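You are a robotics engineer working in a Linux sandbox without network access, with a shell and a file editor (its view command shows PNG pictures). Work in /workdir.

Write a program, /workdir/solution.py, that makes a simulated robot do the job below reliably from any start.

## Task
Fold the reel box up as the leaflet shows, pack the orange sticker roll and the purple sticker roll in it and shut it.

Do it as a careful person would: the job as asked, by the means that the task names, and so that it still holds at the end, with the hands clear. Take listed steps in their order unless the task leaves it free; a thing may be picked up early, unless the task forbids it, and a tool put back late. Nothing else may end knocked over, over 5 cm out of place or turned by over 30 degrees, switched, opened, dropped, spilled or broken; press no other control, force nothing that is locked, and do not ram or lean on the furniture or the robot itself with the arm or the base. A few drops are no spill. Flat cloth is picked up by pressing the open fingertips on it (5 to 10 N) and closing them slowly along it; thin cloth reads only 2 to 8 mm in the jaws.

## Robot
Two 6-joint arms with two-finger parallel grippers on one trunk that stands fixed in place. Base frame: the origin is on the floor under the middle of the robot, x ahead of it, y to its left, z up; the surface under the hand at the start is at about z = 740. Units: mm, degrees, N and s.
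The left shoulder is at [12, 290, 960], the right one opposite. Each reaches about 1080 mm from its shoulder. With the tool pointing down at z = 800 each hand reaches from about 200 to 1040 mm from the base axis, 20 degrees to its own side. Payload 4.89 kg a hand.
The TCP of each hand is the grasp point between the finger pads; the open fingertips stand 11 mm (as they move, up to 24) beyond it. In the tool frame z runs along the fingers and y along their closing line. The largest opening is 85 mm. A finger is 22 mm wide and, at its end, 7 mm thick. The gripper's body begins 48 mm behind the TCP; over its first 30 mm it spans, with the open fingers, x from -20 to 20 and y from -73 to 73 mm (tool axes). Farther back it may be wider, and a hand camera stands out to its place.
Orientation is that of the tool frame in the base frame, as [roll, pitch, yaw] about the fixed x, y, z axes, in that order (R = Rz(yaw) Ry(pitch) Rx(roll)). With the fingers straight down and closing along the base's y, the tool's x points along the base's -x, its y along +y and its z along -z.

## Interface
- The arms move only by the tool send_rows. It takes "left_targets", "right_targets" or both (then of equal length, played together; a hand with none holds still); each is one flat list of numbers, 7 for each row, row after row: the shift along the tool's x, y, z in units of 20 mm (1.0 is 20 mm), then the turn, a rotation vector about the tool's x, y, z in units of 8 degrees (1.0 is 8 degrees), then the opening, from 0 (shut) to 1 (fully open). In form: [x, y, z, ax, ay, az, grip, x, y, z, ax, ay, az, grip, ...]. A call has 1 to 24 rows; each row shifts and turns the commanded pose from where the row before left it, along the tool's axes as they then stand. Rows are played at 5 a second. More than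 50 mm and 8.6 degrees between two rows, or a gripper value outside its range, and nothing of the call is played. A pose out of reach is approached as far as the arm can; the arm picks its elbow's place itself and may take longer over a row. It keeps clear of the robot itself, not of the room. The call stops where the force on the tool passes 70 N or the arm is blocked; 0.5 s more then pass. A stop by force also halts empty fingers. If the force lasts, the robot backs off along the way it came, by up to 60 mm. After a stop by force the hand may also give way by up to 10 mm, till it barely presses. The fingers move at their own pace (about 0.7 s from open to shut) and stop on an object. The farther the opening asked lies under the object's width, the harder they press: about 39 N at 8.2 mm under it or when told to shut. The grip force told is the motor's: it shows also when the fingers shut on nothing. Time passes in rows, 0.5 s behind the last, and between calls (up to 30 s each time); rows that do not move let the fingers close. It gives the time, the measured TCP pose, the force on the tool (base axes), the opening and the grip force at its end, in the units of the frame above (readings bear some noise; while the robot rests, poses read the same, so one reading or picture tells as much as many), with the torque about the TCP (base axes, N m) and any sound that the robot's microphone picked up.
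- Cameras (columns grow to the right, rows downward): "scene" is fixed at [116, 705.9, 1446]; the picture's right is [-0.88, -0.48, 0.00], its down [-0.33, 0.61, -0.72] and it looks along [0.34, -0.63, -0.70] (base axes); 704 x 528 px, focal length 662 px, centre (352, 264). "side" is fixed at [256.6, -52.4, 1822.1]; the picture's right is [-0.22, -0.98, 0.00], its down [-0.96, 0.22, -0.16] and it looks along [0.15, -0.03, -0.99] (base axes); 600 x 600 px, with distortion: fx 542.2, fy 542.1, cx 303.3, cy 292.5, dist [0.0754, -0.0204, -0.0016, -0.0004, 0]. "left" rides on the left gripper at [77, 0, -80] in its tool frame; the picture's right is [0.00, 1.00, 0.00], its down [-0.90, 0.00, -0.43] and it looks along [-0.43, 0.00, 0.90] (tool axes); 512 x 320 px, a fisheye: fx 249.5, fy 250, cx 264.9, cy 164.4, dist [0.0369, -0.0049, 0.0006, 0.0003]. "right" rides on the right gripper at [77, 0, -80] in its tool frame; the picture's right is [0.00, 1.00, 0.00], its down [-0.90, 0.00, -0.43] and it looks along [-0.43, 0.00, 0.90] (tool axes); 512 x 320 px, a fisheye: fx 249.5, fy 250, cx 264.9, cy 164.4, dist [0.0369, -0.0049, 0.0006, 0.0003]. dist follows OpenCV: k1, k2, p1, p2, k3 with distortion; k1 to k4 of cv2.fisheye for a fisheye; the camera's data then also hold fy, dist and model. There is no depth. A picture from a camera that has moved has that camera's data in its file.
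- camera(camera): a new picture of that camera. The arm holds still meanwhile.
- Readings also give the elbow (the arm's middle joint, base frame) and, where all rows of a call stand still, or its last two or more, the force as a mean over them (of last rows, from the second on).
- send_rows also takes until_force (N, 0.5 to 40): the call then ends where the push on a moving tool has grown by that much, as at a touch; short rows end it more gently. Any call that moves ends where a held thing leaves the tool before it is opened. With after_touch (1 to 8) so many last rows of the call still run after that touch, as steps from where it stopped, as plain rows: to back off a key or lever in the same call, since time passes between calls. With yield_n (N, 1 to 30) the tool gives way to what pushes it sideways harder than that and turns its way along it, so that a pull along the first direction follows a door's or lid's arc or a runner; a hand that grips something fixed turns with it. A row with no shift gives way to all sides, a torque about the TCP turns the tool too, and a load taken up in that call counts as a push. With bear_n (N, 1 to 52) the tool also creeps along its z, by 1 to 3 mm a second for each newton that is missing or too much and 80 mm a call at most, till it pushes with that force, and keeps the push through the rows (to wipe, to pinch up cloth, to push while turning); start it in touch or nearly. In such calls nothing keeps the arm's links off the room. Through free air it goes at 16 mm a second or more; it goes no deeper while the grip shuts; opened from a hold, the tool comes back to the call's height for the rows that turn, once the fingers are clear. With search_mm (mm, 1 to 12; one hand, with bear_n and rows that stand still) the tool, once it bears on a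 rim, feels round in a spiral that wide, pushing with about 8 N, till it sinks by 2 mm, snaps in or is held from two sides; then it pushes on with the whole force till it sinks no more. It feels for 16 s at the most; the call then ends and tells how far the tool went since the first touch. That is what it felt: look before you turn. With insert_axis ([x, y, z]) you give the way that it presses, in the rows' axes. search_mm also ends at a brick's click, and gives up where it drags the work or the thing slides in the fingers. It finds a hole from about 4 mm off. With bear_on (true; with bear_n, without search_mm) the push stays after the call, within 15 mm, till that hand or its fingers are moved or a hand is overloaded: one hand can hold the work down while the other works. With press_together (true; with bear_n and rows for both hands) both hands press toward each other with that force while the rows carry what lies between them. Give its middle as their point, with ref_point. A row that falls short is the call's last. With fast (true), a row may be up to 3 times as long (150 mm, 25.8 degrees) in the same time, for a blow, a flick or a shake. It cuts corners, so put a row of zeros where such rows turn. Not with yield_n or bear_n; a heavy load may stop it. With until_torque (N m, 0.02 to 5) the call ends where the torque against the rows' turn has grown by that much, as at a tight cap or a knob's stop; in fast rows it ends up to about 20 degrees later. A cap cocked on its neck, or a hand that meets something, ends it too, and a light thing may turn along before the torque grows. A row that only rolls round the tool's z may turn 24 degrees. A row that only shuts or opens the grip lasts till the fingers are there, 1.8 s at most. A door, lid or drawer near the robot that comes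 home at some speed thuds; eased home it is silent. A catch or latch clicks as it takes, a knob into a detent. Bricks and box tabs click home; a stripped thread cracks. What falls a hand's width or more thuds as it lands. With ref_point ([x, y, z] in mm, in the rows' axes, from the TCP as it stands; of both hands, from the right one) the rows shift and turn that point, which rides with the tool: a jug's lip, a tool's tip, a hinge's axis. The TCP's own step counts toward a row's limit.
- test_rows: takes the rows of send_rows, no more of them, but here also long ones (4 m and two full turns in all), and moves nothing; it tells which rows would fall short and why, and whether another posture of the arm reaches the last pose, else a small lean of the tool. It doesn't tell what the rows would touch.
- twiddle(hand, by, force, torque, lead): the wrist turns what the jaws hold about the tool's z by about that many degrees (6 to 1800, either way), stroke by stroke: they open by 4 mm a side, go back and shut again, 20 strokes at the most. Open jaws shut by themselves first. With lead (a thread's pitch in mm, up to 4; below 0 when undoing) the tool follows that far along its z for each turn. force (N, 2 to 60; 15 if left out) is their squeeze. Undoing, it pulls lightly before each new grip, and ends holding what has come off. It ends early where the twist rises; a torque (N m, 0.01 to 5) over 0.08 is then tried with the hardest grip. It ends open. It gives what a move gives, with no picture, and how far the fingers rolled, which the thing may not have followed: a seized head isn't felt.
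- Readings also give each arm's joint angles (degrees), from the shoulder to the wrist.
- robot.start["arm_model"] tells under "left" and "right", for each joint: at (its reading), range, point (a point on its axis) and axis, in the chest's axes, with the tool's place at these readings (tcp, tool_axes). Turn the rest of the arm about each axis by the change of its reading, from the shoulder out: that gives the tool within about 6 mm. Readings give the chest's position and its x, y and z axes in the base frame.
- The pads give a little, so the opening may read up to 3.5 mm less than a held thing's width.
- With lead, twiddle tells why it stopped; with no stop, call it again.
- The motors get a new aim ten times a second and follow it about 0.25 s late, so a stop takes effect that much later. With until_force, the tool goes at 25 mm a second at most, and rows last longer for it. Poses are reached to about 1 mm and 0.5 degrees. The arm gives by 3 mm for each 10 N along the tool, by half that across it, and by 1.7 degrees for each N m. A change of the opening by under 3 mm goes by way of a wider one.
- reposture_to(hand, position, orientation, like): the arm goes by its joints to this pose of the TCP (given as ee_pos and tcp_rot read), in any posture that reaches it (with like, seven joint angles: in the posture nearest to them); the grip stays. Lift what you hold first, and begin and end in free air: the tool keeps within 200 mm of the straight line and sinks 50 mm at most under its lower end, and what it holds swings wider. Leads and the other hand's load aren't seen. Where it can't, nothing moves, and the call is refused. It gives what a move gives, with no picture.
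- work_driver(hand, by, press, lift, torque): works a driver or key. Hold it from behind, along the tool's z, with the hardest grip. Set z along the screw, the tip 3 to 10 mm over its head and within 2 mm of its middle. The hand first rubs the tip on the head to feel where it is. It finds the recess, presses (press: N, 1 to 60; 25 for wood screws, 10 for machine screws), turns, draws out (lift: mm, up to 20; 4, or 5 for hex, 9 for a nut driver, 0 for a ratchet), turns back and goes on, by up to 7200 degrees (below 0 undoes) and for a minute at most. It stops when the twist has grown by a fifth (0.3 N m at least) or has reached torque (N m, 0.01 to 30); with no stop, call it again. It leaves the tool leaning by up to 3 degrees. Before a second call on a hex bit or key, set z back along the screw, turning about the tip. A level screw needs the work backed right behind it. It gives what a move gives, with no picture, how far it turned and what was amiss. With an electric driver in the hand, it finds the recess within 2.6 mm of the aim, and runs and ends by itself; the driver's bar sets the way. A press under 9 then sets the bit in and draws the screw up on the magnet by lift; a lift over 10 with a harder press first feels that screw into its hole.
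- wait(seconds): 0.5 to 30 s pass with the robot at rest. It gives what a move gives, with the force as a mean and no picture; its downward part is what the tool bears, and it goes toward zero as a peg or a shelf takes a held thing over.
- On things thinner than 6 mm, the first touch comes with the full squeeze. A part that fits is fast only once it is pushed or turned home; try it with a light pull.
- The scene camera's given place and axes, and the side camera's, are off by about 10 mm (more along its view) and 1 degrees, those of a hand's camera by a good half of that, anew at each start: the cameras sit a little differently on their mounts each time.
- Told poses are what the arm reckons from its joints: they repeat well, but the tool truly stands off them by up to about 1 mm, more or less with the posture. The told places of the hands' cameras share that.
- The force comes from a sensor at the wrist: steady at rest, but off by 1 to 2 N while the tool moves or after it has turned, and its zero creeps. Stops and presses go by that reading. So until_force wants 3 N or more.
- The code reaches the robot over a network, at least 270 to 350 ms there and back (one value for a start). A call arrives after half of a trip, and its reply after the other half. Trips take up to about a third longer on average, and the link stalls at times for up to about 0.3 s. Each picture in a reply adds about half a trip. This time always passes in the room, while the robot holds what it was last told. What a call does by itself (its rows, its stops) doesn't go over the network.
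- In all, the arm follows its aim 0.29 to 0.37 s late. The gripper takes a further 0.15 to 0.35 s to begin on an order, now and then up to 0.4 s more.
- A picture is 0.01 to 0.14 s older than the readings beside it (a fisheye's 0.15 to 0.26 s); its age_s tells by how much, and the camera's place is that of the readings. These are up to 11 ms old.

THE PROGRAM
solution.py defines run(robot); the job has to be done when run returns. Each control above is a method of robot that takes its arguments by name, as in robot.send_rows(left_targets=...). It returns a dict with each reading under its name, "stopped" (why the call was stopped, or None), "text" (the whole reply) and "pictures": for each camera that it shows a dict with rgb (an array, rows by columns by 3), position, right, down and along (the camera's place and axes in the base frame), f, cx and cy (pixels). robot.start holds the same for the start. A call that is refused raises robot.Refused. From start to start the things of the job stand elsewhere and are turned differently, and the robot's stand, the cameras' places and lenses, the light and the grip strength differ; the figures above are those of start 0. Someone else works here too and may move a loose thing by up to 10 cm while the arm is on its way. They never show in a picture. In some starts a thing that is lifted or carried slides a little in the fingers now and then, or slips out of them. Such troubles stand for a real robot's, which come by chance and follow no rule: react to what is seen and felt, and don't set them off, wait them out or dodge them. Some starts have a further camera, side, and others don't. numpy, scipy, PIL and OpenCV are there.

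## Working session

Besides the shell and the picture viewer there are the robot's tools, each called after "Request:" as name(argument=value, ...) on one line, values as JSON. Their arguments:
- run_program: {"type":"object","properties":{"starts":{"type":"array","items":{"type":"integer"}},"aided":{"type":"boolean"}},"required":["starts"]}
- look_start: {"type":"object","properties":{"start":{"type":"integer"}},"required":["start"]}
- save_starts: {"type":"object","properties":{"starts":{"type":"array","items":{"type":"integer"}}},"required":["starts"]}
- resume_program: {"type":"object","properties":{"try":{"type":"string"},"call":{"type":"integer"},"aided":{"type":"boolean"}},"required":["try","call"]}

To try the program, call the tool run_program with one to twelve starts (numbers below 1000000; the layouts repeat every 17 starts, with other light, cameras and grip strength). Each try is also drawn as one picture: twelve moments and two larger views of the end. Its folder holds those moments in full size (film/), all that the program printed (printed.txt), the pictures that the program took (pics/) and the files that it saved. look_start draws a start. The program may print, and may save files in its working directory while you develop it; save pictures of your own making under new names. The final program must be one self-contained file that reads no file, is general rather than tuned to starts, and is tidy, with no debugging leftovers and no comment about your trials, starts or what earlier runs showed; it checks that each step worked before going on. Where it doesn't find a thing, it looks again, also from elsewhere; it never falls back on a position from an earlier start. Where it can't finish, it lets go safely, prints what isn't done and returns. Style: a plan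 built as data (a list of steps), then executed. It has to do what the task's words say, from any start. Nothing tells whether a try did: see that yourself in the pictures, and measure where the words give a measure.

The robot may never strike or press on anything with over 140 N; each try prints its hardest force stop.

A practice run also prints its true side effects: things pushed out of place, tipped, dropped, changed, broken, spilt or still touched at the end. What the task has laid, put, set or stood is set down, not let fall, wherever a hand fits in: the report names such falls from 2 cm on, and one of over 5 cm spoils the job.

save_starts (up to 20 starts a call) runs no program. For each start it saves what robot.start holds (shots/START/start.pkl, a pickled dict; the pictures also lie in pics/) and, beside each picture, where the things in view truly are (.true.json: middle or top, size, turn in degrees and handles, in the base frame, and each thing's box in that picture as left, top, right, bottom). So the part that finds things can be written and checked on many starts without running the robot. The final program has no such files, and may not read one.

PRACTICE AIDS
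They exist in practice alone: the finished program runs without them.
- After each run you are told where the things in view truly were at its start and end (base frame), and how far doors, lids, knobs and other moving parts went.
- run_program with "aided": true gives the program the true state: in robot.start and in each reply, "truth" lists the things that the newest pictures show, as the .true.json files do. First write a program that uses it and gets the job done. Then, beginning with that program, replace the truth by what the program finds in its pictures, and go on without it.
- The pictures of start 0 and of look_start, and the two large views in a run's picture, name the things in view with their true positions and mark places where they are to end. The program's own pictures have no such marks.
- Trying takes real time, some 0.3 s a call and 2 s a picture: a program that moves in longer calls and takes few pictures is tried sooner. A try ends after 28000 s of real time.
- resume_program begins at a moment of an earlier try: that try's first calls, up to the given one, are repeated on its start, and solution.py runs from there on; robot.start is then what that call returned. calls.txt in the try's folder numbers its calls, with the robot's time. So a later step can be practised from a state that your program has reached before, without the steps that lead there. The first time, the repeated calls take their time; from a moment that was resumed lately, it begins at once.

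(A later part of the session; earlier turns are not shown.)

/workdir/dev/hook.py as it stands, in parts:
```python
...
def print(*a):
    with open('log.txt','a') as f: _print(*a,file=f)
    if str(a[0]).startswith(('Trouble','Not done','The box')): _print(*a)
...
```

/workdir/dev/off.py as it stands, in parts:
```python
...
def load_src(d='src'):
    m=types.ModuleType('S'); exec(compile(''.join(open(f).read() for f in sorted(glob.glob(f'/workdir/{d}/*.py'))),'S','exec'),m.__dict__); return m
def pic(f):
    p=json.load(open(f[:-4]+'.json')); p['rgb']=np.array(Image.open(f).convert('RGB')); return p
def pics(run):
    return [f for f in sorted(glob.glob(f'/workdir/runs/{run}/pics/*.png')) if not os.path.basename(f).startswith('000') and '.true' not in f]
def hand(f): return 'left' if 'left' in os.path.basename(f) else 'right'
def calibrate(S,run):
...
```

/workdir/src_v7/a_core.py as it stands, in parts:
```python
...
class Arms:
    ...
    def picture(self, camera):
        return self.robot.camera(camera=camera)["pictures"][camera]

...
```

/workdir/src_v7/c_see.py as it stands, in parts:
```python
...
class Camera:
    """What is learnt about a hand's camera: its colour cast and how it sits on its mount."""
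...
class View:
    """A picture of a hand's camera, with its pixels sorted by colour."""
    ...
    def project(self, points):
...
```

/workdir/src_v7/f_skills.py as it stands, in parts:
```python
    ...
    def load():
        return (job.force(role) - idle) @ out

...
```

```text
Done: fold in the near back ear
Done: fold in the far front ear
Trouble with 'fold in the near front ear': the near front ear stands at 54 degrees
Done: fold in the near front ear
Done: set the far side upright
Done: set the near side upright
Done: lift the front wall off the table
Done: fold up the front wall
Done: roll the inner wall over and click its tabs in
Done: lift the back wall off the table
Done: stand the back wall up
Done: fold in the far wing
Done: fold in the near wing
Done: fold in the flap
Done: pack the orange roll
Done: pack the purple roll
Done: see that both rolls lie well in the box
Done: shut the lid
The box is folded, packed and shut.

start 515: the program ran to its end; ended at 817 s after 371 calls; force stops 0; side effects: none; picture: runs/091_start515/film.png
truly, at the start (base frame, mm): reel box middle [696.0, 158.0, 741.0], turned -41.0 degrees; sticker roll middle [451.0, 8.0, 750.0], turned 138.0 degrees; reel box inside top [697.0, 159.0, 743.0], turned -41.0 degrees; sticker roll middle [745.0, -85.0, 750.0], turned -108.0 degrees; reel box left side middle [622.0, 222.0, 741.0], turned to -0.0 degrees (shut 90.0, open 0.0); reel box left back ear middle [689.0, 300.0, 741.0], turned to 0.0 degrees (shut 90.0, open 0.0); reel box left front ear middle [553.0, 143.0, 741.0], turned to -0.0 degrees (shut 90.0, open 0.0); reel box left lid wing middle [764.0, 370.0, 741.0], turned to 0.0 degrees (shut 90.0, open 0.0); reel box back wall middle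 [764.0, 236.0, 741.0], turned to -0.0 degrees (shut 90.0, open 0.0); reel box front wall middle [629.0, 80.0, 741.0], turned to -0.0 degrees (shut 90.0, open 0.0); reel box lid middle [828.0, 310.0, 741.0], turned to 0.0 degrees (shut 90.0, open 0.0); reel box inner wall middle [593.0, 39.0, 741.0], turned to 0.0 degrees (shut 90.0, open 0.0); reel box wall top middle [611.0, 59.0, 741.0], turned to -0.0 degrees (shut 90.0, open 0.0); reel box right front ear middle [702.0, 14.0, 741.0], turned to -0.0 degrees (shut 90.0, open 0.0); reel box right side middle [770.0, 94.0, 741.0], turned to -0.0 degrees (shut 90.0, open 0.0); reel box right back ear middle [838.0, 171.0, 741.0], turned to 0.0 degrees (shut 90.0, open 0.0)
truly, at the end (base frame, mm): reel box middle [638.0, 149.0, 741.0], turned -30.0 degrees; sticker roll middle [669.0, 146.0, 753.0], turned 109.0 degrees; reel box inside top [639.0, 150.0, 743.0], turned -30.0 degrees; sticker roll middle [608.0, 153.0, 753.0], turned -138.0 degrees; reel box wall top middle [600.0, 83.0, 790.0], turned to 84.4 degrees (shut 90.0, open 0.0); reel box lid middle [642.0, 155.0, 788.0], turned to 93.6 degrees (shut 90.0, open 0.0); reel box lid flap middle [604.0, 90.0, 767.0], turned to 86.1 degrees (shut 90.0, open 0.0); reel box inner wall middle [602.0, 86.0, 766.0], turned to 94.7 degrees (shut 90.0, open 0.0); reel box front wall middle [598.0, 80.0, 766.0], turned to 89.4 degrees (shut 90.0, open 0.0); reel box left front ear middle [561.0, 105.0, 765.0], turned to 89.6 degrees (shut 90.0, open 0.0); reel box right front ear middle [638.0, 61.0, 765.0], turned to 89.6 degrees (shut 90.0, open 0.0); reel box right lid wing middle [699.0, 118.0, 770.0], turned to 96.3 degrees (shut 90.0, open 0.0); reel box left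 lid wing middle [582.0, 186.0, 770.0], turned to 95.3 degrees (shut 90.0, open 0.0); reel box back wall middle [678.0, 218.0, 766.0], turned to 87.5 degrees (shut 90.0, open 0.0); reel box right side middle [701.0, 112.0, 766.0], turned to 91.5 degrees (shut 90.0, open 0.0); reel box left side middle [574.0, 186.0, 766.0], turned to 90.3 degrees (shut 90.0, open 0.0)
truly, parts that move: reel box left side turns from 90 (shut) to 0 (open) degrees: -0 at the start, -0 to 159.7 on the way, 90.3 at the end; reel box left back ear turns from 90 (shut) to 0 (open) degrees: 0 at the start, -74.9 to 159.9 on the way, 89.4 at the end; reel box left front ear turns from 90 (shut) to 0 (open) degrees: -0 at the start, -74.9 to 159.8 on the way, 89.6 at the end; reel box left lid wing turns from 90 (shut) to 0 (open) degrees: 0 at the start, 0 to 160.6 on the way, 95.3 at the end; reel box back wall turns from 90 (shut) to 0 (open) degrees: -0 at the start, -0.1 to 90.6 on the way, 87.5 at the end; reel box front wall turns from 90 (shut) to 0 (open) degrees: -0 at the start, -0.3 to 90.7 on the way, 89.4 at the end; reel box lid turns from 90 (shut) to 0 (open) degrees: 0 at the start, -2.5 to 93.6 on the way, 93.6 at the end; reel box inner wall turns from 90 (shut) to 0 (open) degrees: 0 at the start, 0 to 109.6 on the way, 94.7 at the end
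Done: find the blank and the rolls
Done: fold up the far side
Done: fold up the near side
Done: fold in the far front ear
Done: fold in the near front ear
Done: fold in the far back ear
Done: fold in the near back ear
Done: set the far side upright
Done: set the near side upright
Done: lift the front wall off the table
Done: fold up the front wall
Done: roll the inner wall over and click its tabs in
Done: lift the back wall off the table
Done: stand the back wall up
Done: fold in the far wing
Done: fold in the near wing
Done: fold in the flap
Done: pack the orange roll
Done: pack the purple roll
Done: see that both rolls lie well in the box
Done: shut the lid
The box is folded, packed and shut.

start 516: the program ran to its end; ended at 763 s after 352 calls; force stops 0; side effects: none; picture: runs/091_start516/film.png
truly, at the start (base frame, mm): reel box middle [727.0, 91.0, 741.0], turned -169.0 degrees; sticker roll middle [533.0, 25.0, 750.0], turned 76.0 degrees; reel box inside top [727.0, 90.0, 743.0], turned -169.0 degrees; sticker roll middle [595.0, -106.0, 750.0], turned 57.0 degrees; reel box right front ear middle [611.0, 177.0, 741.0], turned to -0.0 degrees (shut 90.0, open 0.0); reel box inner wall middle [698.0, 246.0, 741.0], turned to 0.0 degrees (shut 90.0, open 0.0); reel box wall top middle [703.0, 220.0, 741.0], turned to -0.0 degrees (shut 90.0, open 0.0); reel box front wall middle [708.0, 193.0, 741.0], turned to -0.0 degrees (shut 90.0, open 0.0); reel box right side middle [630.0, 73.0, 741.0], turned to -0.0 degrees (shut 90.0, open 0.0); reel box left front ear middle [804.0, 213.0, 741.0], turned to -0.0 degrees (shut 90.0, open 0.0); reel box left side middle [823.0, 110.0, 741.0], turned to -0.0 degrees (shut 90.0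, open 0.0); reel box right lid wing middle [678.0, -126.0, 741.0], turned to 0.0 degrees (shut 90.0, open 0.0); reel box right back ear middle [650.0, -28.0, 741.0], turned to 0.0 degrees (shut 90.0, open 0.0); reel box back wall middle [746.0, -10.0, 741.0], turned to -0.0 degrees (shut 90.0, open 0.0); reel box lid middle [764.0, -106.0, 741.0], turned to 0.0 degrees (shut 90.0, open 0.0); reel box lid flap middle [781.0, -198.0, 741.0], turned to 0.0 degrees (shut 90.0, open 0.0)
truly, at the end (base frame, mm): reel box middle [718.0, 74.0, 741.0], turned -161.0 degrees; sticker roll middle [533.0, 25.0, 750.0], turned 76.0 degrees; reel box inside top [719.0, 72.0, 743.0], turned -161.0 degrees; sticker roll middle [595.0, -106.0, 750.0], turned 57.0 degrees; reel box right side middle [649.0, 50.0, 766.0], turned to 91.4 degrees (shut 90.0, open 0.0); reel box right lid wing middle [707.0, -102.0, 837.0], turned to 95.6 degrees (shut 90.0, open 0.0); reel box right front ear middle [652.0, 131.0, 765.0], turned to 89.6 degrees (shut 90.0, open 0.0); reel box wall top middle [693.0, 146.0, 790.0], turned to 86.6 degrees (shut 90.0, open 0.0); reel box right back ear middle [699.0, -12.0, 765.0], turned to 90.5 degrees (shut 90.0, open 0.0); reel box inner wall middle [695.0, 142.0, 766.0], turned to 92.6 degrees (shut 90.0, open 0.0); reel box front wall middle [692.0, 149.0, 766.0], turned to 89.4 degrees (shut 90.0, open 0.0); reel box lid middle [774.0, -89.0, 821.0], turned to 0.1 degrees (shut 90.0, open 0.0); reel box lid flap middle [792.0, -140.0, 888.0], turned to 53.0 degrees (shut 90.0, open 0.0); reel box back wall middle [750.0, -18.0, 757.0], turned to 40.5 degrees (shut 90.0, open 0.0); reel box left front ear middle [735.0, 160.0, 765.0], turned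 to 89.6 degrees (shut 90.0, open 0.0); reel box left back ear middle [787.0, 18.0, 765.0], turned to 90.3 degrees (shut 90.0, open 0.0)
truly, parts that move: reel box right front ear turns from 90 (shut) to 0 (open) degrees: -0 at the start, -71.7 to 158.9 on the way, 89.6 at the end; reel box inner wall turns from 90 (shut) to 0 (open) degrees: 0 at the start, 0 to 108.8 on the way, 92.6 at the end; reel box wall top turns from 90 (shut) to 0 (open) degrees: -0 at the start, -0.3 to 98.6 on the way, 86.6 at the end; reel box front wall turns from 90 (shut) to 0 (open) degrees: -0 at the start, -0.4 to 90.9 on the way, 89.4 at the end; reel box right side turns from 90 (shut) to 0 (open) degrees: -0 at the start, -0 to 158.7 on the way, 91.4 at the end; reel box left front ear turns from 90 (shut) to 0 (open) degrees: -0 at the start, -73.2 to 158.9 on the way, 89.6 at the end; reel box left side turns from 90 (shut) to 0 (open) degrees: -0 at the start, -0 to 159.1 on the way, 91.5 at the end; reel box right lid wing turns from 90 (shut) to 0 (open) degrees: 0 at the start, 0 to 160.7 on the way, 95.6 at the end
Done: find the blank and the rolls
Done: fold up the far side
Done: fold up the near side
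Done: fold in the far front ear
Done: fold in the near front ear
Done: fold in the near back ear
Done: fold in the far back ear
Done: set the far side upright
Done: set the near side upright
Done: lift the front wall off the table
Done: fold up the front wall
Done: roll the inner wall over and click its tabs in
Done: lift the back wall off the table
Done: stand the back wall up
Done: fold in the far wing
Done: fold in the near wing
Done: fold in the flap
Trouble with 'pack the orange roll': the orange roll is gone
Trouble with 'pack the orange roll': the orange roll is gone
Trouble with 'pack the orange roll': the orange roll is gone
Trouble with 'pack the orange roll': the orange roll is gone
Trouble with 'pack the orange roll': the orange roll is gone
Not done: pack the orange roll; pack the purple roll; see that both rolls lie well in the box; shut the lid

start 519: the program ran to its end; ended at 851 s after 377 calls; force stops 0; side effects: none; picture: runs/091_start519/film.png
truly, at the start (base frame, mm): reel box middle [406.0, 164.0, 741.0], turned 23.0 degrees; sticker roll middle [410.0, -84.0, 750.0], turned 114.0 degrees; reel box inside top [405.0, 165.0, 743.0], turned 23.0 degrees; sticker roll middle [499.0, -171.0, 750.0], turned 121.0 degrees; reel box right side middle [496.0, 202.0, 741.0], turned to -0.0 degrees (shut 90.0, open 0.0); reel box right back ear middle [456.0, 297.0, 741.0], turned to 0.0 degrees (shut 90.0, open 0.0); leaflet middle [787.0, 222.0, 873.0], turned -85.0 degrees; reel box right front ear middle [537.0, 106.0, 741.0], turned to -0.0 degrees (shut 90.0, open 0.0); reel box back wall middle [366.0, 259.0, 741.0], turned to -0.0 degrees (shut 90.0, open 0.0); reel box right lid wing middle [407.0, 386.0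, 741.0], turned to 0.0 degrees (shut 90.0, open 0.0); reel box front wall middle [446.0, 69.0, 741.0], turned to -0.0 degrees (shut 90.0, open 0.0); reel box lid middle [327.0, 349.0, 741.0], turned to -0.0 degrees (shut 90.0, open 0.0); reel box wall top middle [457.0, 44.0, 741.0], turned to -0.0 degrees (shut 90.0, open 0.0); reel box inner wall middle [468.0, 19.0, 741.0], turned to -0.0 degrees (shut 90.0, open 0.0); reel box left side middle [316.0, 126.0, 741.0], turned to -0.0 degrees (shut 90.0, open 0.0); reel box left back ear middle [276.0, 220.0, 741.0], turned to 0.0 degrees (shut 90.0, open 0.0)
truly, at the end (base frame, mm): reel box middle [464.0, 166.0, 741.0], turned 10.0 degrees; sticker roll middle [489.0, 183.0, 753.0], turned 123.0 degrees; reel box inside top [464.0, 167.0, 743.0], turned 10.0 degrees; sticker roll middle [440.0, 150.0, 753.0], turned 130.0 degrees; reel box wall top middle [477.0, 91.0, 790.0], turned to 87.8 degrees (shut 90.0, open 0.0); reel box lid middle [463.0, 173.0, 789.0], turned to 93.2 degrees (shut 90.0, open 0.0); reel box lid flap middle [476.0, 99.0, 768.0], turned to 86.4 degrees (shut 90.0, open 0.0); reel box front wall middle [478.0, 88.0, 766.0], turned to 89.4 degrees (shut 90.0, open 0.0); reel box inner wall middle [477.0, 95.0, 766.0], turned to 91.3 degrees (shut 90.0, open 0.0); reel box left front ear middle [434.0, 83.0, 765.0], turned to 89.6 degrees (shut 90.0, open 0.0); reel box right front ear middle [521.0, 98.0, 765.0], turned to 89.6 degrees (shut 90.0, open 0.0); reel box left lid wing middle [397.0, 158.0, 770.0], turned to 97.0 degrees (shut 90.0, open 0.0); reel box right lid wing middle [530.0, 181.0, 770.0], turned to 95.7 degrees (shut 90.0, open 0.0); reel box back wall middle [451.0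, 245.0, 766.0], turned to 87.4 degrees (shut 90.0, open 0.0); reel box left side middle [392.0, 153.0, 766.0], turned to 91.2 degrees (shut 90.0, open 0.0); reel box right side middle [537.0, 178.0, 766.0], turned to 91.5 degrees (shut 90.0, open 0.0)
truly, parts that move: reel box right side turns from 90 (shut) to 0 (open) degrees: -0 at the start, -0 to 159.9 on the way, 91.5 at the end; reel box right back ear turns from 90 (shut) to 0 (open) degrees: 0 at the start, -75.7 to 158.6 on the way, 89.5 at the end; reel box right front ear turns from 90 (shut) to 0 (open) degrees: -0 at the start, -75.8 to 157.3 on the way, 89.6 at the end; reel box back wall turns from 90 (shut) to 0 (open) degrees: -0 at the start, -1 to 90.6 on the way, 87.4 at the end; reel box right lid wing turns from 90 (shut) to 0 (open) degrees: 0 at the start, 0 to 161.2 on the way, 95.7 at the end; reel box front wall turns from 90 (shut) to 0 (open) degrees: -0 at the start, -0.1 to 90.9 on the way, 89.4 at the end; reel box lid turns from 90 (shut) to 0 (open) degrees: -0 at the start, -3.5 to 93.2 on the way, 93.2 at the end; reel box wall top turns from 90 (shut) to 0 (open) degrees: -0 at the start, -0.4 to 97.8 on the way, 87.8 at the end
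Done: find the blank and the rolls
Done: fold up the far side
Done: fold up the near side
Done: fold in the far back ear
Done: fold in the near back ear
Done: fold in the far front ear
Done: fold in the near front ear
Done: set the far side upright
Done: set the near side upright
Done: lift the front wall off the table
Done: fold up the front wall
Done: roll the inner wall over and click its tabs in
Done: lift the back wall off the table
Done: stand the back wall up
Done: fold in the far wing
Done: fold in the near wing
Done: fold in the flap
Done: pack the orange roll
Done: pack the purple roll
Done: see that both rolls lie well in the box
Done: shut the lid
The box is folded, packed and shut.

start 521: the program ran to its end; ended at 830 s after 386 calls; force stops 0; side effects: none; picture: runs/091_start521/film.png
truly, at the start (base frame, mm): reel box middle [397.0, 118.0, 741.0], turned -9.0 degrees; sticker roll middle [419.0, -134.0, 750.0], turned 21.0 degrees; reel box inside top [397.0, 119.0, 743.0], turned -9.0 degrees; sticker roll middle [613.0, -18.0, 750.0], turned 22.0 degrees; leaflet middle [705.0, 260.0, 873.0], turned -100.0 degrees; reel box right lid wing middle [517.0, 305.0, 741.0], turned to 0.0 degrees (shut 90.0, open 0.0); reel box lid flap middle [445.0, 408.0, 741.0], turned to 0.0 degrees (shut 90.0, open 0.0); reel box lid middle [430.0, 316.0, 741.0], turned to 0.0 degrees (shut 90.0, open 0.0); reel box right back ear middle [510.0, 203.0, 741.0], turned to 0.0 degrees (shut 90.0, open 0.0); reel box right front ear middle [476.0, -2.0, 741.0], turned to -0.0 degrees (shut 90.0, open 0.0); reel box inner wall middle [371.0, -38.0, 741.0], turned to 0.0 degrees (shut 90.0, open 0.0); reel box wall top middle [375.0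, -11.0, 741.0], turned to -0.0 degrees (shut 90.0, open 0.0); reel box back wall middle [414.0, 219.0, 741.0], turned to -0.0 degrees (shut 90.0, open 0.0); reel box front wall middle [380.0, 16.0, 741.0], turned to -0.0 degrees (shut 90.0, open 0.0); reel box left lid wing middle [344.0, 334.0, 741.0], turned to 0.0 degrees (shut 90.0, open 0.0); reel box right side middle [494.0, 101.0, 741.0], turned to -0.0 degrees (shut 90.0, open 0.0)
truly, at the end (base frame, mm): reel box middle [406.0, 85.0, 741.0], turned 0.0 degrees; sticker roll middle [432.0, 97.0, 753.0], turned 21.0 degrees; reel box inside top [406.0, 87.0, 743.0], turned 0.0 degrees; sticker roll middle [379.0, 72.0, 753.0], turned -9.0 degrees; reel box wall top middle [405.0, 9.0, 790.0], turned to 87.8 degrees (shut 90.0, open 0.0); reel box lid flap middle [405.0, 18.0, 769.0], turned to 86.5 degrees (shut 90.0, open 0.0); reel box lid middle [406.0, 93.0, 789.0], turned to 93.1 degrees (shut 90.0, open 0.0); reel box front wall middle [405.0, 6.0, 766.0], turned to 89.4 degrees (shut 90.0, open 0.0); reel box inner wall middle [405.0, 13.0, 766.0], turned to 91.3 degrees (shut 90.0, open 0.0); reel box left front ear middle [361.0, 10.0, 765.0], turned to 89.6 degrees (shut 90.0, open 0.0); reel box right front ear middle [450.0, 9.0, 765.0], turned to 89.6 degrees (shut 90.0, open 0.0); reel box left lid wing middle [339.0, 90.0, 771.0], turned to 97.2 degrees (shut 90.0, open 0.0); reel box right lid wing middle [473.0, 89.0, 770.0], turned to 96.0 degrees (shut 90.0, open 0.0); reel box back wall middle [406.0, 166.0, 766.0], turned to 87.4 degrees (shut 90.0, open 0.0); reel box left side middle [332.0, 86.0, 766.0], turned to 91.5 degrees (shut 90.0, open 0.0); reel box right side middle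 [479.0, 85.0, 766.0], turned to 91.1 degrees (shut 90.0, open 0.0)
truly, parts that move: reel box right lid wing turns from 90 (shut) to 0 (open) degrees: 0 at the start, 0 to 161.7 on the way, 96 at the end; reel box lid flap turns from 90 (shut) to 0 (open) degrees: 0 at the start, 0 to 100.6 on the way, 86.5 at the end; reel box lid turns from 90 (shut) to 0 (open) degrees: 0 at the start, -2.3 to 93.1 on the way, 93.1 at the end; reel box right back ear turns from 90 (shut) to 0 (open) degrees: 0 at the start, -74.1 to 158.1 on the way, 89.5 at the end; reel box right front ear turns from 90 (shut) to 0 (open) degrees: -0 at the start, -74.1 to 157.3 on the way, 89.6 at the end; reel box inner wall turns from 90 (shut) to 0 (open) degrees: 0 at the start, 0 to 108.8 on the way, 91.3 at the end; reel box wall top turns from 90 (shut) to 0 (open) degrees: -0 at the start, -0.3 to 98.4 on the way, 87.8 at the end; reel box back wall turns from 90 (shut) to 0 (open) degrees: -0 at the start, -0.2 to 90.5 on the way, 87.4 at the end
Done: find the blank and the rolls
Done: fold up the near side
Done: fold up the far side
Done: fold in the far front ear
Done: fold in the near front ear
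Done: fold in the far back ear
Done: fold in the near back ear
Done: set the far side upright
Done: set the near side upright
Done: lift the front wall off the table
Done: fold up the front wall
Done: roll the inner wall over and click its tabs in
Done: lift the back wall off the table
Done: stand the back wall up
Done: fold in the far wing
Done: fold in the near wing
Done: fold in the flap
Done: pack the orange roll
Done: pack the purple roll
Done: see that both rolls lie well in the box
Done: shut the lid
The box is folded, packed and shut.

start 522: the program ran to its end; ended at 819 s after 368 calls; force stops 0; side effects: none; picture: runs/091_start522/film.png
truly, at the start (base frame, mm): reel box middle [433.0, 136.0, 741.0], turned -18.0 degrees; sticker roll middle [263.0, -63.0, 750.0], turned -144.0 degrees; reel box inside top [434.0, 138.0, 743.0], turned -18.0 degrees; sticker roll middle [387.0, -102.0, 750.0], turned 81.0 degrees; leaflet middle [713.0, 0.0, 873.0], turned -88.0 degrees; reel box right lid wing middle [580.0, 302.0, 741.0], turned to 0.0 degrees (shut 90.0, open 0.0); reel box lid flap middle [525.0, 416.0, 741.0], turned to 0.0 degrees (shut 90.0, open 0.0); reel box right front ear middle [493.0, 6.0, 741.0], turned to -0.0 degrees (shut 90.0, open 0.0); reel box right back ear middle [558.0, 203.0, 741.0], turned to 0.0 degrees (shut 90.0, open 0.0); reel box lid middle [496.0, 327.0, 741.0], turned to 0.0 degrees (shut 90.0, open 0.0); reel box inner wall middle [384.0, -14.0, 741.0], turned to 0.0 degrees (shut 90.0, open 0.0); reel box wall top middle [392.0, 12.0, 741.0], turned to -0.0 degrees (shut 90.0, open 0.0); reel box back wall middle [465.0, 234.0, 741.0], turned to -0.0 degrees (shut 90.0, open 0.0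); reel box front wall middle [401.0, 38.0, 741.0], turned to -0.0 degrees (shut 90.0, open 0.0); reel box right side middle [526.0, 105.0, 741.0], turned to -0.0 degrees (shut 90.0, open 0.0); reel box left lid wing middle [414.0, 358.0, 741.0], turned to 0.0 degrees (shut 90.0, open 0.0)
truly, at the end (base frame, mm): reel box middle [448.0, 137.0, 741.0], turned 15.0 degrees; sticker roll middle [471.0, 157.0, 753.0], turned -130.0 degrees; reel box inside top [448.0, 139.0, 743.0], turned 15.0 degrees; sticker roll middle [424.0, 119.0, 753.0], turned 95.0 degrees; reel box wall top middle [467.0, 63.0, 790.0], turned to 89.4 degrees (shut 90.0, open 0.0); reel box lid middle [446.0, 144.0, 788.0], turned to 93.7 degrees (shut 90.0, open 0.0); reel box front wall middle [468.0, 60.0, 766.0], turned to 89.4 degrees (shut 90.0, open 0.0); reel box lid flap middle [465.0, 71.0, 767.0], turned to 86.0 degrees (shut 90.0, open 0.0); reel box inner wall middle [466.0, 67.0, 766.0], turned to 89.8 degrees (shut 90.0, open 0.0); reel box left front ear middle [424.0, 52.0, 765.0], turned to 89.6 degrees (shut 90.0, open 0.0); reel box right front ear middle [510.0, 75.0, 765.0], turned to 89.6 degrees (shut 90.0, open 0.0); reel box left lid wing middle [382.0, 124.0, 770.0], turned to 96.5 degrees (shut 90.0, open 0.0); reel box right lid wing middle [512.0, 158.0, 770.0], turned to 96.0 degrees (shut 90.0, open 0.0); reel box back wall middle [428.0, 214.0, 766.0], turned to 87.5 degrees (shut 90.0, open 0.0); reel box left side middle [377.0, 118.0, 766.0], turned to 91.5 degrees (shut 90.0, open 0.0); reel box right side middle [519.0, 155.0, 766.0], turned to 91.4 degrees (shut 90.0, open 0.0)
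truly, parts that move: reel box right lid wing turns from 90 (shut) to 0 (open) degrees: 0 at the start, 0 to 161.5 on the way, 96 at the end; reel box lid flap turns from 90 (shut) to 0 (open) degrees: 0 at the start, 0 to 99.6 on the way, 86 at the end; reel box right front ear turns from 90 (shut) to 0 (open) degrees: -0 at the start, -75.4 to 155.9 on the way, 89.6 at the end; reel box right back ear turns from 90 (shut) to 0 (open) degrees: 0 at the start, -75.3 to 156.1 on the way, 89.9 at the end; reel box lid turns from 90 (shut) to 0 (open) degrees: 0 at the start, -2.9 to 93.7 on the way, 93.7 at the end; reel box inner wall turns from 90 (shut) to 0 (open) degrees: 0 at the start, 0 to 108.7 on the way, 89.8 at the end; reel box wall top turns from 90 (shut) to 0 (open) degrees: -0 at the start, -0.4 to 98.5 on the way, 89.4 at the end; reel box back wall turns from 90 (shut) to 0 (open) degrees: -0 at the start, -0.1 to 90.6 on the way, 87.5 at the end
Done: find the blank and the rolls
Done: fold up the far side
Done: fold up the near side
Done: fold in the far front ear
Done: fold in the near front ear
Done: fold in the near back ear
Done: fold in the far back ear
Done: set the far side upright
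Done: set the near side upright
Done: lift the front wall off the table
Done: fold up the front wall
Done: roll the inner wall over and click its tabs in
Done: lift the back wall off the table
Done: stand the back wall up
Done: fold in the far wing
Done: fold in the near wing
Done: fold in the flap
Done: pack the orange roll
Done: pack the purple roll
Done: see that both rolls lie well in the box
Done: shut the lid
The box is folded, packed and shut.

start 523: the program ran to its end; ended at 809 s after 379 calls; force stops 0; side effects: none; picture: runs/091_start523/film.png
truly, at the start (base frame, mm): reel box middle [349.0, 150.0, 741.0], turned -12.0 degrees; sticker roll middle [357.0, -207.0, 750.0], turned 62.0 degrees; reel box inside top [350.0, 151.0, 743.0], turned -12.0 degrees; sticker roll middle [677.0, -59.0, 750.0], turned -40.0 degrees; leaflet middle [756.0, 256.0, 873.0], turned -87.0 degrees; reel box right lid wing middle [478.0, 331.0, 741.0], turned to 0.0 degrees (shut 90.0, open 0.0); reel box right back ear middle [467.0, 229.0, 741.0], turned to 0.0 degrees (shut 90.0, open 0.0); reel box lid middle [392.0, 346.0, 741.0], turned to 0.0 degrees (shut 90.0, open 0.0); reel box back wall middle [371.0, 251.0, 741.0], turned to -0.0 degrees (shut 90.0, open 0.0); reel box right side middle [445.0, 129.0, 741.0], turned to -0.0 degrees (shut 90.0, open 0.0); reel box lid flap middle [411.0, 438.0, 741.0], turned to 0.0 degrees (shut 90.0, open 0.0); reel box left lid wing middle [306.0, 368.0, 741.0], turned to 0.0 degrees (shut 90.0, open 0.0); reel box right front ear middle [423.0, 26.0, 741.0], turned to -0.0 degrees (shut 90.0, open 0.0); reel box left back ear middle [275.0, 271.0, 741.0], turned to 0.0 degrees (shut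 90.0, open 0.0); reel box inner wall middle [316.0, -4.0, 741.0], turned to 0.0 degrees (shut 90.0, open 0.0); reel box wall top middle [322.0, 22.0, 741.0], turned to -0.0 degrees (shut 90.0, open 0.0)
truly, at the end (base frame, mm): reel box middle [412.0, 89.0, 741.0], turned -20.0 degrees; sticker roll middle [442.0, 93.0, 753.0], turned 42.0 degrees; reel box inside top [412.0, 91.0, 743.0], turned -20.0 degrees; sticker roll middle [383.0, 88.0, 753.0], turned -59.0 degrees; reel box wall top middle [386.0, 18.0, 790.0], turned to 88.5 degrees (shut 90.0, open 0.0); reel box lid middle [414.0, 96.0, 788.0], turned to 93.3 degrees (shut 90.0, open 0.0); reel box lid flap middle [388.0, 26.0, 768.0], turned to 86.4 degrees (shut 90.0, open 0.0); reel box front wall middle [384.0, 15.0, 766.0], turned to 89.4 degrees (shut 90.0, open 0.0); reel box inner wall middle [387.0, 22.0, 766.0], turned to 90.7 degrees (shut 90.0, open 0.0); reel box left front ear middle [344.0, 33.0, 765.0], turned to 89.6 degrees (shut 90.0, open 0.0); reel box right front ear middle [427.0, 3.0, 765.0], turned to 89.6 degrees (shut 90.0, open 0.0); reel box left lid wing middle [350.0, 117.0, 770.0], turned to 96.7 degrees (shut 90.0, open 0.0); reel box right lid wing middle [477.0, 70.0, 770.0], turned to 95.3 degrees (shut 90.0, open 0.0); reel box back wall middle [439.0, 165.0, 766.0], turned to 87.4 degrees (shut 90.0, open 0.0); reel box left side middle [343.0, 115.0, 766.0], turned to 91.5 degrees (shut 90.0, open 0.0); reel box right side middle [481.0, 64.0, 766.0], turned to 91.5 degrees (shut 90.0, open 0.0)
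truly, parts that move: reel box right lid wing turns from 90 (shut) to 0 (open) degrees: 0 at the start, 0 to 160.5 on the way, 95.3 at the end; reel box right back ear turns from 90 (shut) to 0 (open) degrees: 0 at the start, -75.3 to 157.1 on the way, 89.5 at the end; reel box lid turns from 90 (shut) to 0 (open) degrees: 0 at the start, -2.4 to 93.3 on the way, 93.3 at the end; reel box back wall turns from 90 (shut) to 0 (open) degrees: -0 at the start, -0.3 to 90.6 on the way, 87.4 at the end; reel box right side turns from 90 (shut) to 0 (open) degrees: -0 at the start, -0 to 159.8 on the way, 91.5 at the end; reel box lid flap turns from 90 (shut) to 0 (open) degrees: 0 at the start, 0 to 101.5 on the way, 86.4 at the end; reel box left lid wing turns from 90 (shut) to 0 (open) degrees: 0 at the start, 0 to 163 on the way, 96.7 at the end; reel box right front ear turns from 90 (shut) to 0 (open) degrees: -0 at the start, -75.3 to 158.2 on the way, 89.6 at the end
Done: find the blank and the rolls
Done: fold up the far side
Done: fold up the near side
Done: fold in the far front ear
Done: fold in the near front ear
Done: fold in the far back ear
Done: fold in the near back ear
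Done: set the far side upright
Done: set the near side upright
Done: lift the front wall off the table
Done: fold up the front wall
Done: roll the inner wall over and click its tabs in
Done: lift the back wall off the table
Done: stand the back wall up
Done: fold in the far wing
Done: fold in the near wing
Done: fold in the flap
Done: pack the orange roll
Done: pack the purple roll
Done: see that both rolls lie well in the box
Done: shut the lid
The box is folded, packed and shut.

start 526: the program ran to its end; ended at 821 s after 374 calls; force stops 0; side effects: none; picture: runs/091_start526/film.png
truly, at the start (base frame, mm): reel box middle [402.0, 170.0, 741.0], turned -25.0 degrees; sticker roll middle [304.0, -164.0, 750.0], turned 114.0 degrees; reel box inside top [403.0, 172.0, 743.0], turned -25.0 degrees; sticker roll middle [474.0, -121.0, 750.0], turned -122.0 degrees; reel box right lid wing middle [567.0, 319.0, 741.0], turned to 0.0 degrees (shut 90.0, open 0.0); reel box lid middle [485.0, 353.0, 741.0], turned to 0.0 degrees (shut 90.0, open 0.0); reel box right back ear middle [534.0, 223.0, 741.0], turned to 0.0 degrees (shut 90.0, open 0.0); leaflet middle [696.0, 169.0, 873.0], turned -105.0 degrees; reel box back wall middle [445.0, 264.0, 741.0], turned to -0.0 degrees (shut 90.0, open 0.0); reel box lid flap middle [524.0, 438.0, 741.0], turned to 0.0 degrees (shut 90.0, open 0.0); reel box left lid wing middle [407.0, 392.0, 741.0], turned to 0.0 degrees (shut 90.0, open 0.0); reel box left back ear middle [355.0, 304.0, 741.0], turned to 0.0 degrees (shut 90.0, open 0.0); reel box right side middle [491.0, 129.0, 741.0], turned to -0.0 degrees (shut 90.0, open 0.0); reel box left side middle [312.0, 211.0, 741.0],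 turned to -0.0 degrees (shut 90.0, open 0.0); reel box right front ear middle [447.0, 34.0, 741.0], turned to -0.0 degrees (shut 90.0, open 0.0); reel box front wall middle [359.0, 76.0, 741.0], turned to -0.0 degrees (shut 90.0, open 0.0)
truly, at the end (base frame, mm): reel box middle [414.0, 102.0, 741.0], turned 0.0 degrees; sticker roll middle [441.0, 115.0, 753.0], turned 114.0 degrees; reel box inside top [414.0, 104.0, 743.0], turned 0.0 degrees; sticker roll middle [387.0, 90.0, 753.0], turned -120.0 degrees; reel box wall top middle [414.0, 26.0, 790.0], turned to 89.1 degrees (shut 90.0, open 0.0); reel box lid flap middle [414.0, 34.0, 770.0], turned to 86.9 degrees (shut 90.0, open 0.0); reel box lid middle [414.0, 109.0, 789.0], turned to 92.8 degrees (shut 90.0, open 0.0); reel box front wall middle [414.0, 23.0, 766.0], turned to 89.4 degrees (shut 90.0, open 0.0); reel box inner wall middle [414.0, 30.0, 766.0], turned to 90.1 degrees (shut 90.0, open 0.0); reel box left front ear middle [370.0, 26.0, 765.0], turned to 89.6 degrees (shut 90.0, open 0.0); reel box right front ear middle [458.0, 26.0, 765.0], turned to 89.6 degrees (shut 90.0, open 0.0); reel box left lid wing middle [346.0, 106.0, 771.0], turned to 95.7 degrees (shut 90.0, open 0.0); reel box right lid wing middle [482.0, 106.0, 771.0], turned to 95.1 degrees (shut 90.0, open 0.0); reel box back wall middle [414.0, 182.0, 766.0], turned to 87.4 degrees (shut 90.0, open 0.0); reel box left side middle [341.0, 102.0, 766.0], turned to 91.5 degrees (shut 90.0, open 0.0); reel box right side middle [488.0, 102.0, 766.0], turned to 91.5 degrees (shut 90.0, open 0.0)
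truly, parts that move: reel box right lid wing turns from 90 (shut) to 0 (open) degrees: 0 at the start, 0 to 160.3 on the way, 95.1 at the end; reel box lid turns from 90 (shut) to 0 (open) degrees: 0 at the start, -2.3 to 92.8 on the way, 92.8 at the end; reel box right back ear turns from 90 (shut) to 0 (open) degrees: 0 at the start, -74.4 to 156.3 on the way, 89.5 at the end; reel box back wall turns from 90 (shut) to 0 (open) degrees: -0 at the start, -0.1 to 90.5 on the way, 87.4 at the end; reel box lid flap turns from 90 (shut) to 0 (open) degrees: 0 at the start, 0 to 101.2 on the way, 86.9 at the end; reel box left lid wing turns from 90 (shut) to 0 (open) degrees: 0 at the start, 0 to 161.3 on the way, 95.7 at the end; reel box left back ear turns from 90 (shut) to 0 (open) degrees: 0 at the start, -76 to 158.9 on the way, 89.5 at the end; reel box right side turns from 90 (shut) to 0 (open) degrees: -0 at the start, -0 to 159.5 on the way, 91.5 at the end
Done: find the blank and the rolls
Done: fold up the far side
Done: fold up the near side
Done: fold in the far front ear
Done: fold in the near front ear
Done: fold in the near back ear
Done: fold in the far back ear
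Done: set the far side upright
Done: set the near side upright
Done: lift the front wall off the table
Done: fold up the front wall
Done: roll the inner wall over and click its tabs in
Done: lift the back wall off the table
Done: stand the back wall up
Done: fold in the far wing
Done: fold in the near wing
Done: fold in the flap
Done: pack the orange roll
Done: pack the purple roll
Done: see that both rolls lie well in the box
Done: shut the lid
The box is folded, packed and shut.
```

```bash
cd /workdir && ls runs/091_start516/pics/*.png | tail -42 | xargs -n1 basename | tr '\n' ' '; cat dev/off.py; cat mont.py; python3 mont.py /tmp/m1.png 3 0.9 $(ls runs/091_start516/pics/*.png | tail -9)
```

```text
181_left.png 182_right.png 185_left.png 193_left.png 194_right.png 197_left.png 215_left.png 216_right.png 219_left.png 229_left.png 230_right.png 233_left.png 249_left.png 250_right.png 253_right.png 276_left.png 277_right.png 280_right.png 295_left.png 296_right.png 300_right.png 315_left.png 316_right.png 319_right.png 334_left.png 335_right.png 338_right.png 352_left.png 353_right.png 359_left.png 363_left.png 364_right.png 369_left.png 373_left.png 374_right.png 380_left.png 384_left.png 385_right.png 390_left.png 394_left.png 395_right.png 401_left.png import sys,glob,json,os,types
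import numpy as np
from PIL import Image
def load_src(d='src'):
    m=types.ModuleType('S'); exec(compile(''.join(open(f).read() for f in sorted(glob.glob(f'/workdir/{d}/*.py'))),'S','exec'),m.__dict__); return m
def pic(f):
    p=json.load(open(f[:-4]+'.json')); p['rgb']=np.array(Image.open(f).convert('RGB')); return p
def pics(run):
    return [f for f in sorted(glob.glob(f'/workdir/runs/{run}/pics/*.png')) if not os.path.basename(f).startswith('000') and '.true' not in f]
def hand(f): return 'left' if 'left' in os.path.basename(f) else 'right'
def calibrate(S,run):
    fs=pics(run); cams={h:S.Camera() for h in S.HANDS}
    V=lambda f:S.View(pic(f),cams[hand(f)])
    views=[V(f) for f in fs[:4]]
    room=S.Room(views); box,_=S.fit_edges(views,S.find_box(views,S.Box((0,0,0)),room),reaches=(14,10))
    views+=[V(f) for f in fs[4:10]]
    box,q=S.fit_edges(views,box,(),list(cams.values()),(14,10,6,3,3))
    room=S.Room(views); room.mark_obstacles(box)
    return cams,box,room,q,V
import sys
from PIL import Image, ImageDraw
def mont(files,out,cols,scale=1.0,labels=None):
    ims=[Image.open(f).convert('RGB') for f in files]
    ims=[i.resize((int(i.width*scale),int(i.height*scale)),Image.LANCZOS) for i in ims]
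    w=max(i.width for i in ims);h=max(i.height for i in ims)
    rows=(len(ims)+cols-1)//cols
    M=Image.new('RGB',(w*cols,h*rows))
    d=ImageDraw.Draw(M)
    for k,i in enumerate(ims):
        M.paste(i,((k%cols)*w,(k//cols)*h))
        d.text(((k%cols)*w+3,(k//cols)*h+3),labels[k] if labels else files[k][-28:],fill=(255,255,0))
    M.save(out)
if __name__=='__main__':
    mont(sys.argv[4:],sys.argv[1],int(sys.argv[2]),float(sys.argv[3]))
```

View /tmp/m1.png

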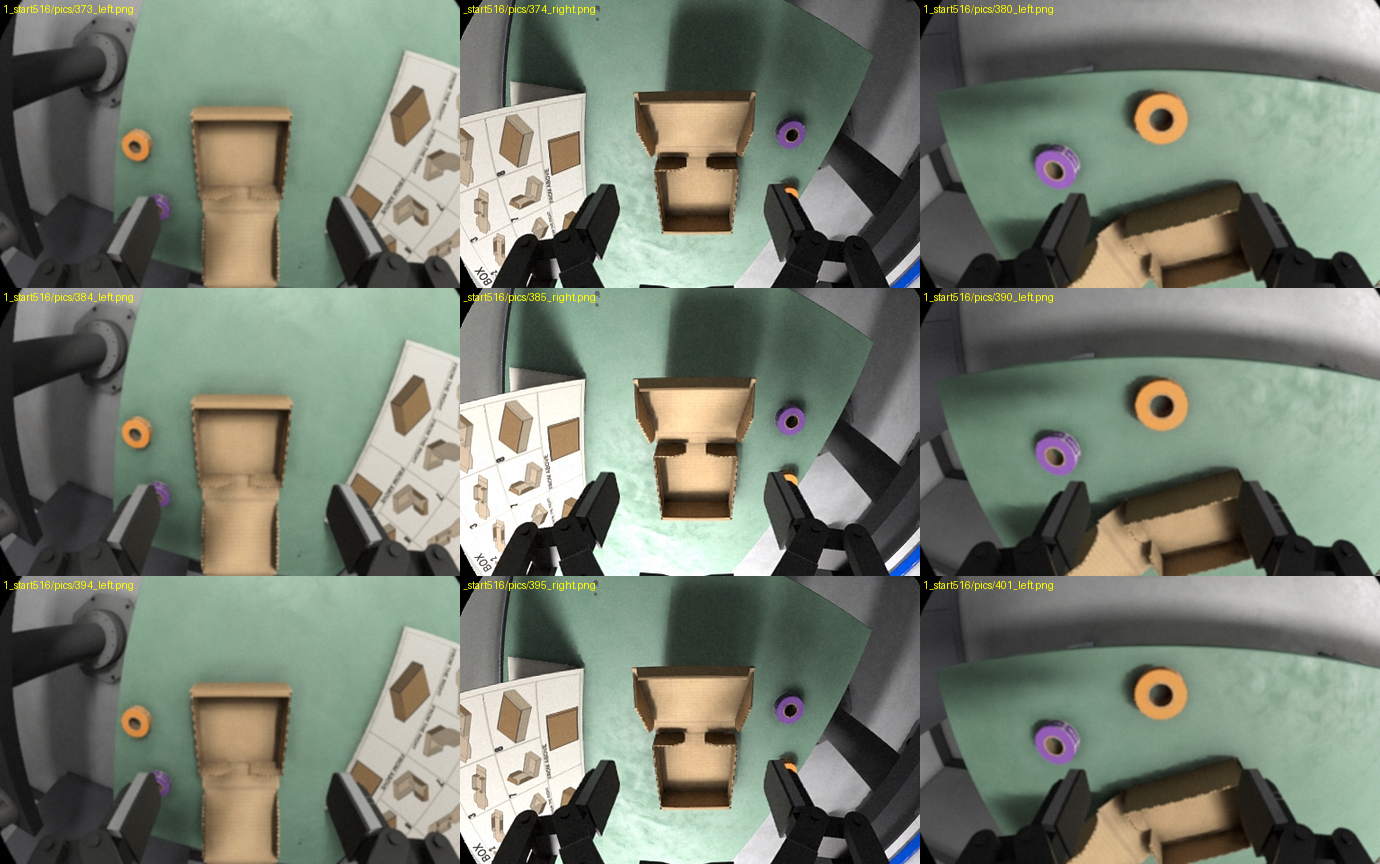

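```bash
cd /workdir && cat > /tmp/t1.py <<'E'
import sys; sys.path.insert(0,'/workdir/dev')
from off import *
import cv2
S=load_src(); cams,box,room,q,V=calibrate(S,'091_start516')
print({h:c.table_tint for h,c in cams.items()})
for n in ('380_left','373_left','374_right'):
    f=f'/workdir/runs/091_start516/pics/{n}.png'; v=V(f)
    rgb=cv2.GaussianBlur(v.picture['rgb'].astype(np.float32),(0,0),.8)+4
    t=np.log(rgb[...,::2]/rgb[...,1:2])-v.camera.table_tint
    for name,p,r in (('orange',(533,25,760),20),('purple',(595,-106,760),20),('card',(718,74,743),30)):
        a=np.linspace(0,6.28,24); px=np.int32(v.project(np.array(p)+r*np.c_[np.cos(a),np.sin(a),0*a]))
        print(n,name,np.percentile(t[px[:,1],px[:,0]],[10,50,90],axis=0).round(2).tolist(),np.median(rgb[px[:,1],px[:,0]],axis=0).round())
E
python3 /tmp/t1.py; ls runs | cut -c1-3 | uniq -c | tail -25 | tr '\n' ' '; ls shots | wc -l; ls runs/091_start516/pics | head
```

```text
{'left': array([-0.17467654, -0.1280616 ], dtype=float32), 'right': array([-0.19267951, -0.12092721], dtype=float32)}
380_left orange [[0.5, -0.48], [0.52, -0.45], [0.54, -0.43]] [247. 175.  97.]
380_left purple [[0.59, 0.75], [0.61, 0.76], [0.62, 0.78]] [160. 104. 195.]
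380_left card [[0.35, -0.22], [0.35, -0.15], [0.35, -0.13]] [205. 172. 132.]
373_left orange [[0.59, -0.65], [0.61, -0.6], [0.64, -0.55]] [228. 147.  71.]
373_left purple [[0.18, 0.01], [0.37, 0.37], [0.61, 0.77]] [69. 57. 72.]
373_left card [[0.35, -0.15], [0.35, -0.15], [0.35, -0.13]] [198. 166. 126.]
374_right orange [[0.16, -0.52], [0.19, 0.06], [0.61, 0.13]] [55. 54. 52.]
374_right purple [[0.58, 0.67], [0.61, 0.75], [0.62, 0.78]] [121.  82. 149.]
374_right card [[0.36, -0.14], [0.36, -0.13], [0.37, -0.12]] [222. 187. 146.]
      8 067       1 068       1 069       1 070       1 071       4 072       1 073       1 074       1 075       1 076       1 077       1 078      12 079       1 080       1 081       1 082      10 083       1 084       1 085      12 086       1 087       1 088       1 089       6 090      12 091 37
000_left.json
000_left.png
000_right.json
000_right.png
000_scene.json
000_scene.png
000_side.json
000_side.png
004_left.json
004_left.png
```

```bash
cd /workdir && cat > /tmp/t2.py <<'E'
# per picture: tint of the orange roll (generous blob) and upper tail of card pixels
import sys,pickle; sys.path.insert(0,'/workdir/dev')
from off import *
import cv2
S=load_src(); out=[]
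runs=sorted(os.path.basename(d) for p in sys.argv[2:] for d in glob.glob(f'/workdir/runs/{p}*'))
for run in runs:
    cams={h:S.Camera() for h in S.HANDS}
    for f in pics(run):
        v=S.View(pic(f),cams[hand(f)])
        rgb=cv2.GaussianBlur(v.picture['rgb'].astype(np.float32),(0,0),.8)+4
        t=np.log(rgb[...,::2]/rgb[...,1:2])-v.camera.table_tint; red,blue=t[...,0],t[...,1]
        lit=rgb.max(2)>38; d=red-blue
        seed=np.uint8(lit&(d>0.78)&(blue<-.25)&(rgb[...,0]>70))
        seed=cv2.morphologyEx(seed,cv2.MORPH_OPEN,np.ones((4,4),np.uint8))
        n,lab,st,_=cv2.connectedComponentsWithStats(seed)
        for k in range(1,n):
            if st[k,4]<60: continue
            m=cv2.erode(np.uint8(lab==k),np.ones((3,3),np.uint8))>0
            out.append((run,os.path.basename(f),'blob',st[k,4],*np.median(rgb[m],0),np.median(red[m]),np.median(blue[m])))
        card=(lit&(red>.26)&(blue<-.02)&(cv2.dilate(seed,np.ones((9,9),np.uint8))==0))
        card=cv2.erode(np.uint8(card),np.ones((3,3),np.uint8))>0
        for lo,hi in ((38,70),(70,130),(130,200),(200,235),(235,300)):
            m=card&(rgb[...,0]>lo)&(rgb[...,0]<=hi)
            if m.sum()>200: out.append((run,os.path.basename(f),'card',m.sum(),lo,np.percentile(d[m],97),0,np.percentile(red[m],97),np.percentile(blue[m],3)))
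pickle.dump(out,open(sys.argv[1],'wb'))
E
python3 /tmp/t2.py /tmp/a.pkl 079 083 067 & python3 /tmp/t2.py /tmp/b.pkl 086 091 072; wait
python3 - <<'E'
import pickle,numpy as np,cv2
o=pickle.load(open('/tmp/a.pkl','rb'))+pickle.load(open('/tmp/b.pkl','rb'))
B=np.array([x[3:] for x in o if x[2]=='blob']); C=np.array([x[3:] for x in o if x[2]=='card'])
np.set_printoptions(precision=2,suppress=True)
for lo,hi in ((38,70),(70,130),(130,200),(200,235),(235,250),(250,300)):
    m=(B[:,1]>lo)&(B[:,1]<=hi)
    if m.any(): print('blob',lo,m.sum(),'red',np.percentile(B[m,4],[0,2,50,100]),'blue',np.percentile(B[m,5],[0,50,98,100]),'d',np.percentile(B[m,4]-B[m,5],[0,2,50]))
    m=C[:,1]==lo
    if m.any(): print('card',lo,m.sum(),'red',np.percentile(C[m,4],[50,98,100]),'blue',np.percentile(C[m,5],[0,2,50]),'d',np.percentile(C[m,2],[50,98,100]))
for x in sorted((x for x in o if x[2]=='blob'),key=lambda x:x[7]-x[8])[:25]: print(x[:2],np.array(x[3:]))
E
```

```text
card 38 3169 red [0.49 0.58 0.84] blue [-0.72 -0.45 -0.28] d [0.75 1.01 1.55]
blob 70 464 red [0.47 0.49 0.54 0.82] blue [-0.95 -0.34 -0.28 -0.27] d [0.79 0.8  0.88]
card 70 4523 red [0.46 0.49 0.57] blue [-0.44 -0.29 -0.22] d [0.66 0.76 1.  ]
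blob 130 2117 red [0.51 0.57 0.67 0.8 ] blue [-0.92 -0.49 -0.35 -0.3 ] d [0.85 0.92 1.15]
card 130 4454 red [0.43 0.46 0.48] blue [-0.25 -0.23 -0.19] d [0.62 0.67 0.7 ]
blob 200 1088 red [0.5  0.53 0.69 0.76] blue [-0.87 -0.55 -0.38 -0.32] d [0.84 0.91 1.23]
card 200 1410 red [0.38 0.41 0.43] blue [-0.31 -0.2  -0.15] d [0.52 0.59 0.69]
blob 235 218 red [0.47 0.52 0.65 0.75] blue [-0.71 -0.54 -0.41 -0.35] d [0.88 0.93 1.18]
card 235 293 red [0.37 0.4  0.42] blue [-0.28 -0.16 -0.13] d [0.5  0.54 0.7 ]
blob 250 115 red [0.49 0.49 0.62 0.73] blue [-0.7  -0.56 -0.41 -0.35] d [0.87 0.92 1.17]
('067_start74', '364_left.png') [134.    74.24  56.74  36.33   0.49  -0.3 ]
('079_start208', '401_right.png') [95.   75.06 57.52 39.05  0.51 -0.28]
('086_start415', '182_right.png') [60.   75.59 57.38 38.67  0.51 -0.28]
('067_start74', '364_left.png') [121.    74.92  57.08  36.46   0.49  -0.3 ]
('079_start211', '352_right.png') [85.   73.63 51.41 30.31  0.5  -0.3 ]
('083_start312', '300_right.png') [240.    78.15  58.62  38.99   0.5   -0.29]
('067_start74', '364_left.png') [233.    73.78  56.32  35.94   0.49  -0.3 ]
('086_start413', '266_left.png') [ 71.   105.76  74.88  43.6    0.5   -0.3 ]
('079_start206', '281_left.png') [76.   80.2  59.84 38.92  0.5  -0.3 ]
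('083_start312', '278_right.png') [351.    78.69  59.01  39.29   0.5   -0.3 ]
('072_start92', '340_left.png') [75.   72.95 52.83 32.62  0.51 -0.29]
('086_start414', '250_right.png') [67.   76.52 56.06 36.71  0.5  -0.29]
('083_start312', '361_right.png') [285.    80.63  60.    40.06   0.51  -0.29]
('083_start301', '148_left.png') [73.   73.27 52.71 31.41  0.49 -0.31]
('091_start522', '317_left.png') [71.   90.15 68.2  44.8   0.49 -0.3 ]
('067_start74', '364_left.png') [136.    80.83  61.24  39.22   0.5   -0.3 ]
('067_start74', '313_right.png') [386.    82.33  61.96  40.54   0.5   -0.3 ]
('079_start213', '279_left.png') [70.   79.68 59.88 39.07  0.5  -0.3 ]
('067_start54', '372_left.png') [69.   86.26 66.54 42.69  0.49 -0.3 ]
('067_start74', '386_right.png') [116.    75.6   56.64  37.38   0.51  -0.29]
('083_start312', '339_right.png') [248.    75.39  56.21  37.22   0.5   -0.3 ]
('079_start210', '337_right.png') [164.    79.98  62.52  42.14   0.52  -0.28]
('067_start77', '146_right.png') [413.    95.19  71.36  45.16   0.51  -0.29]
('079_start210', '279_right.png') [101.    85.16  66.49  44.66   0.52  -0.28]
('079_start210', '352_right.png') [102.    75.22  58.91  39.54   0.52  -0.28]
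```

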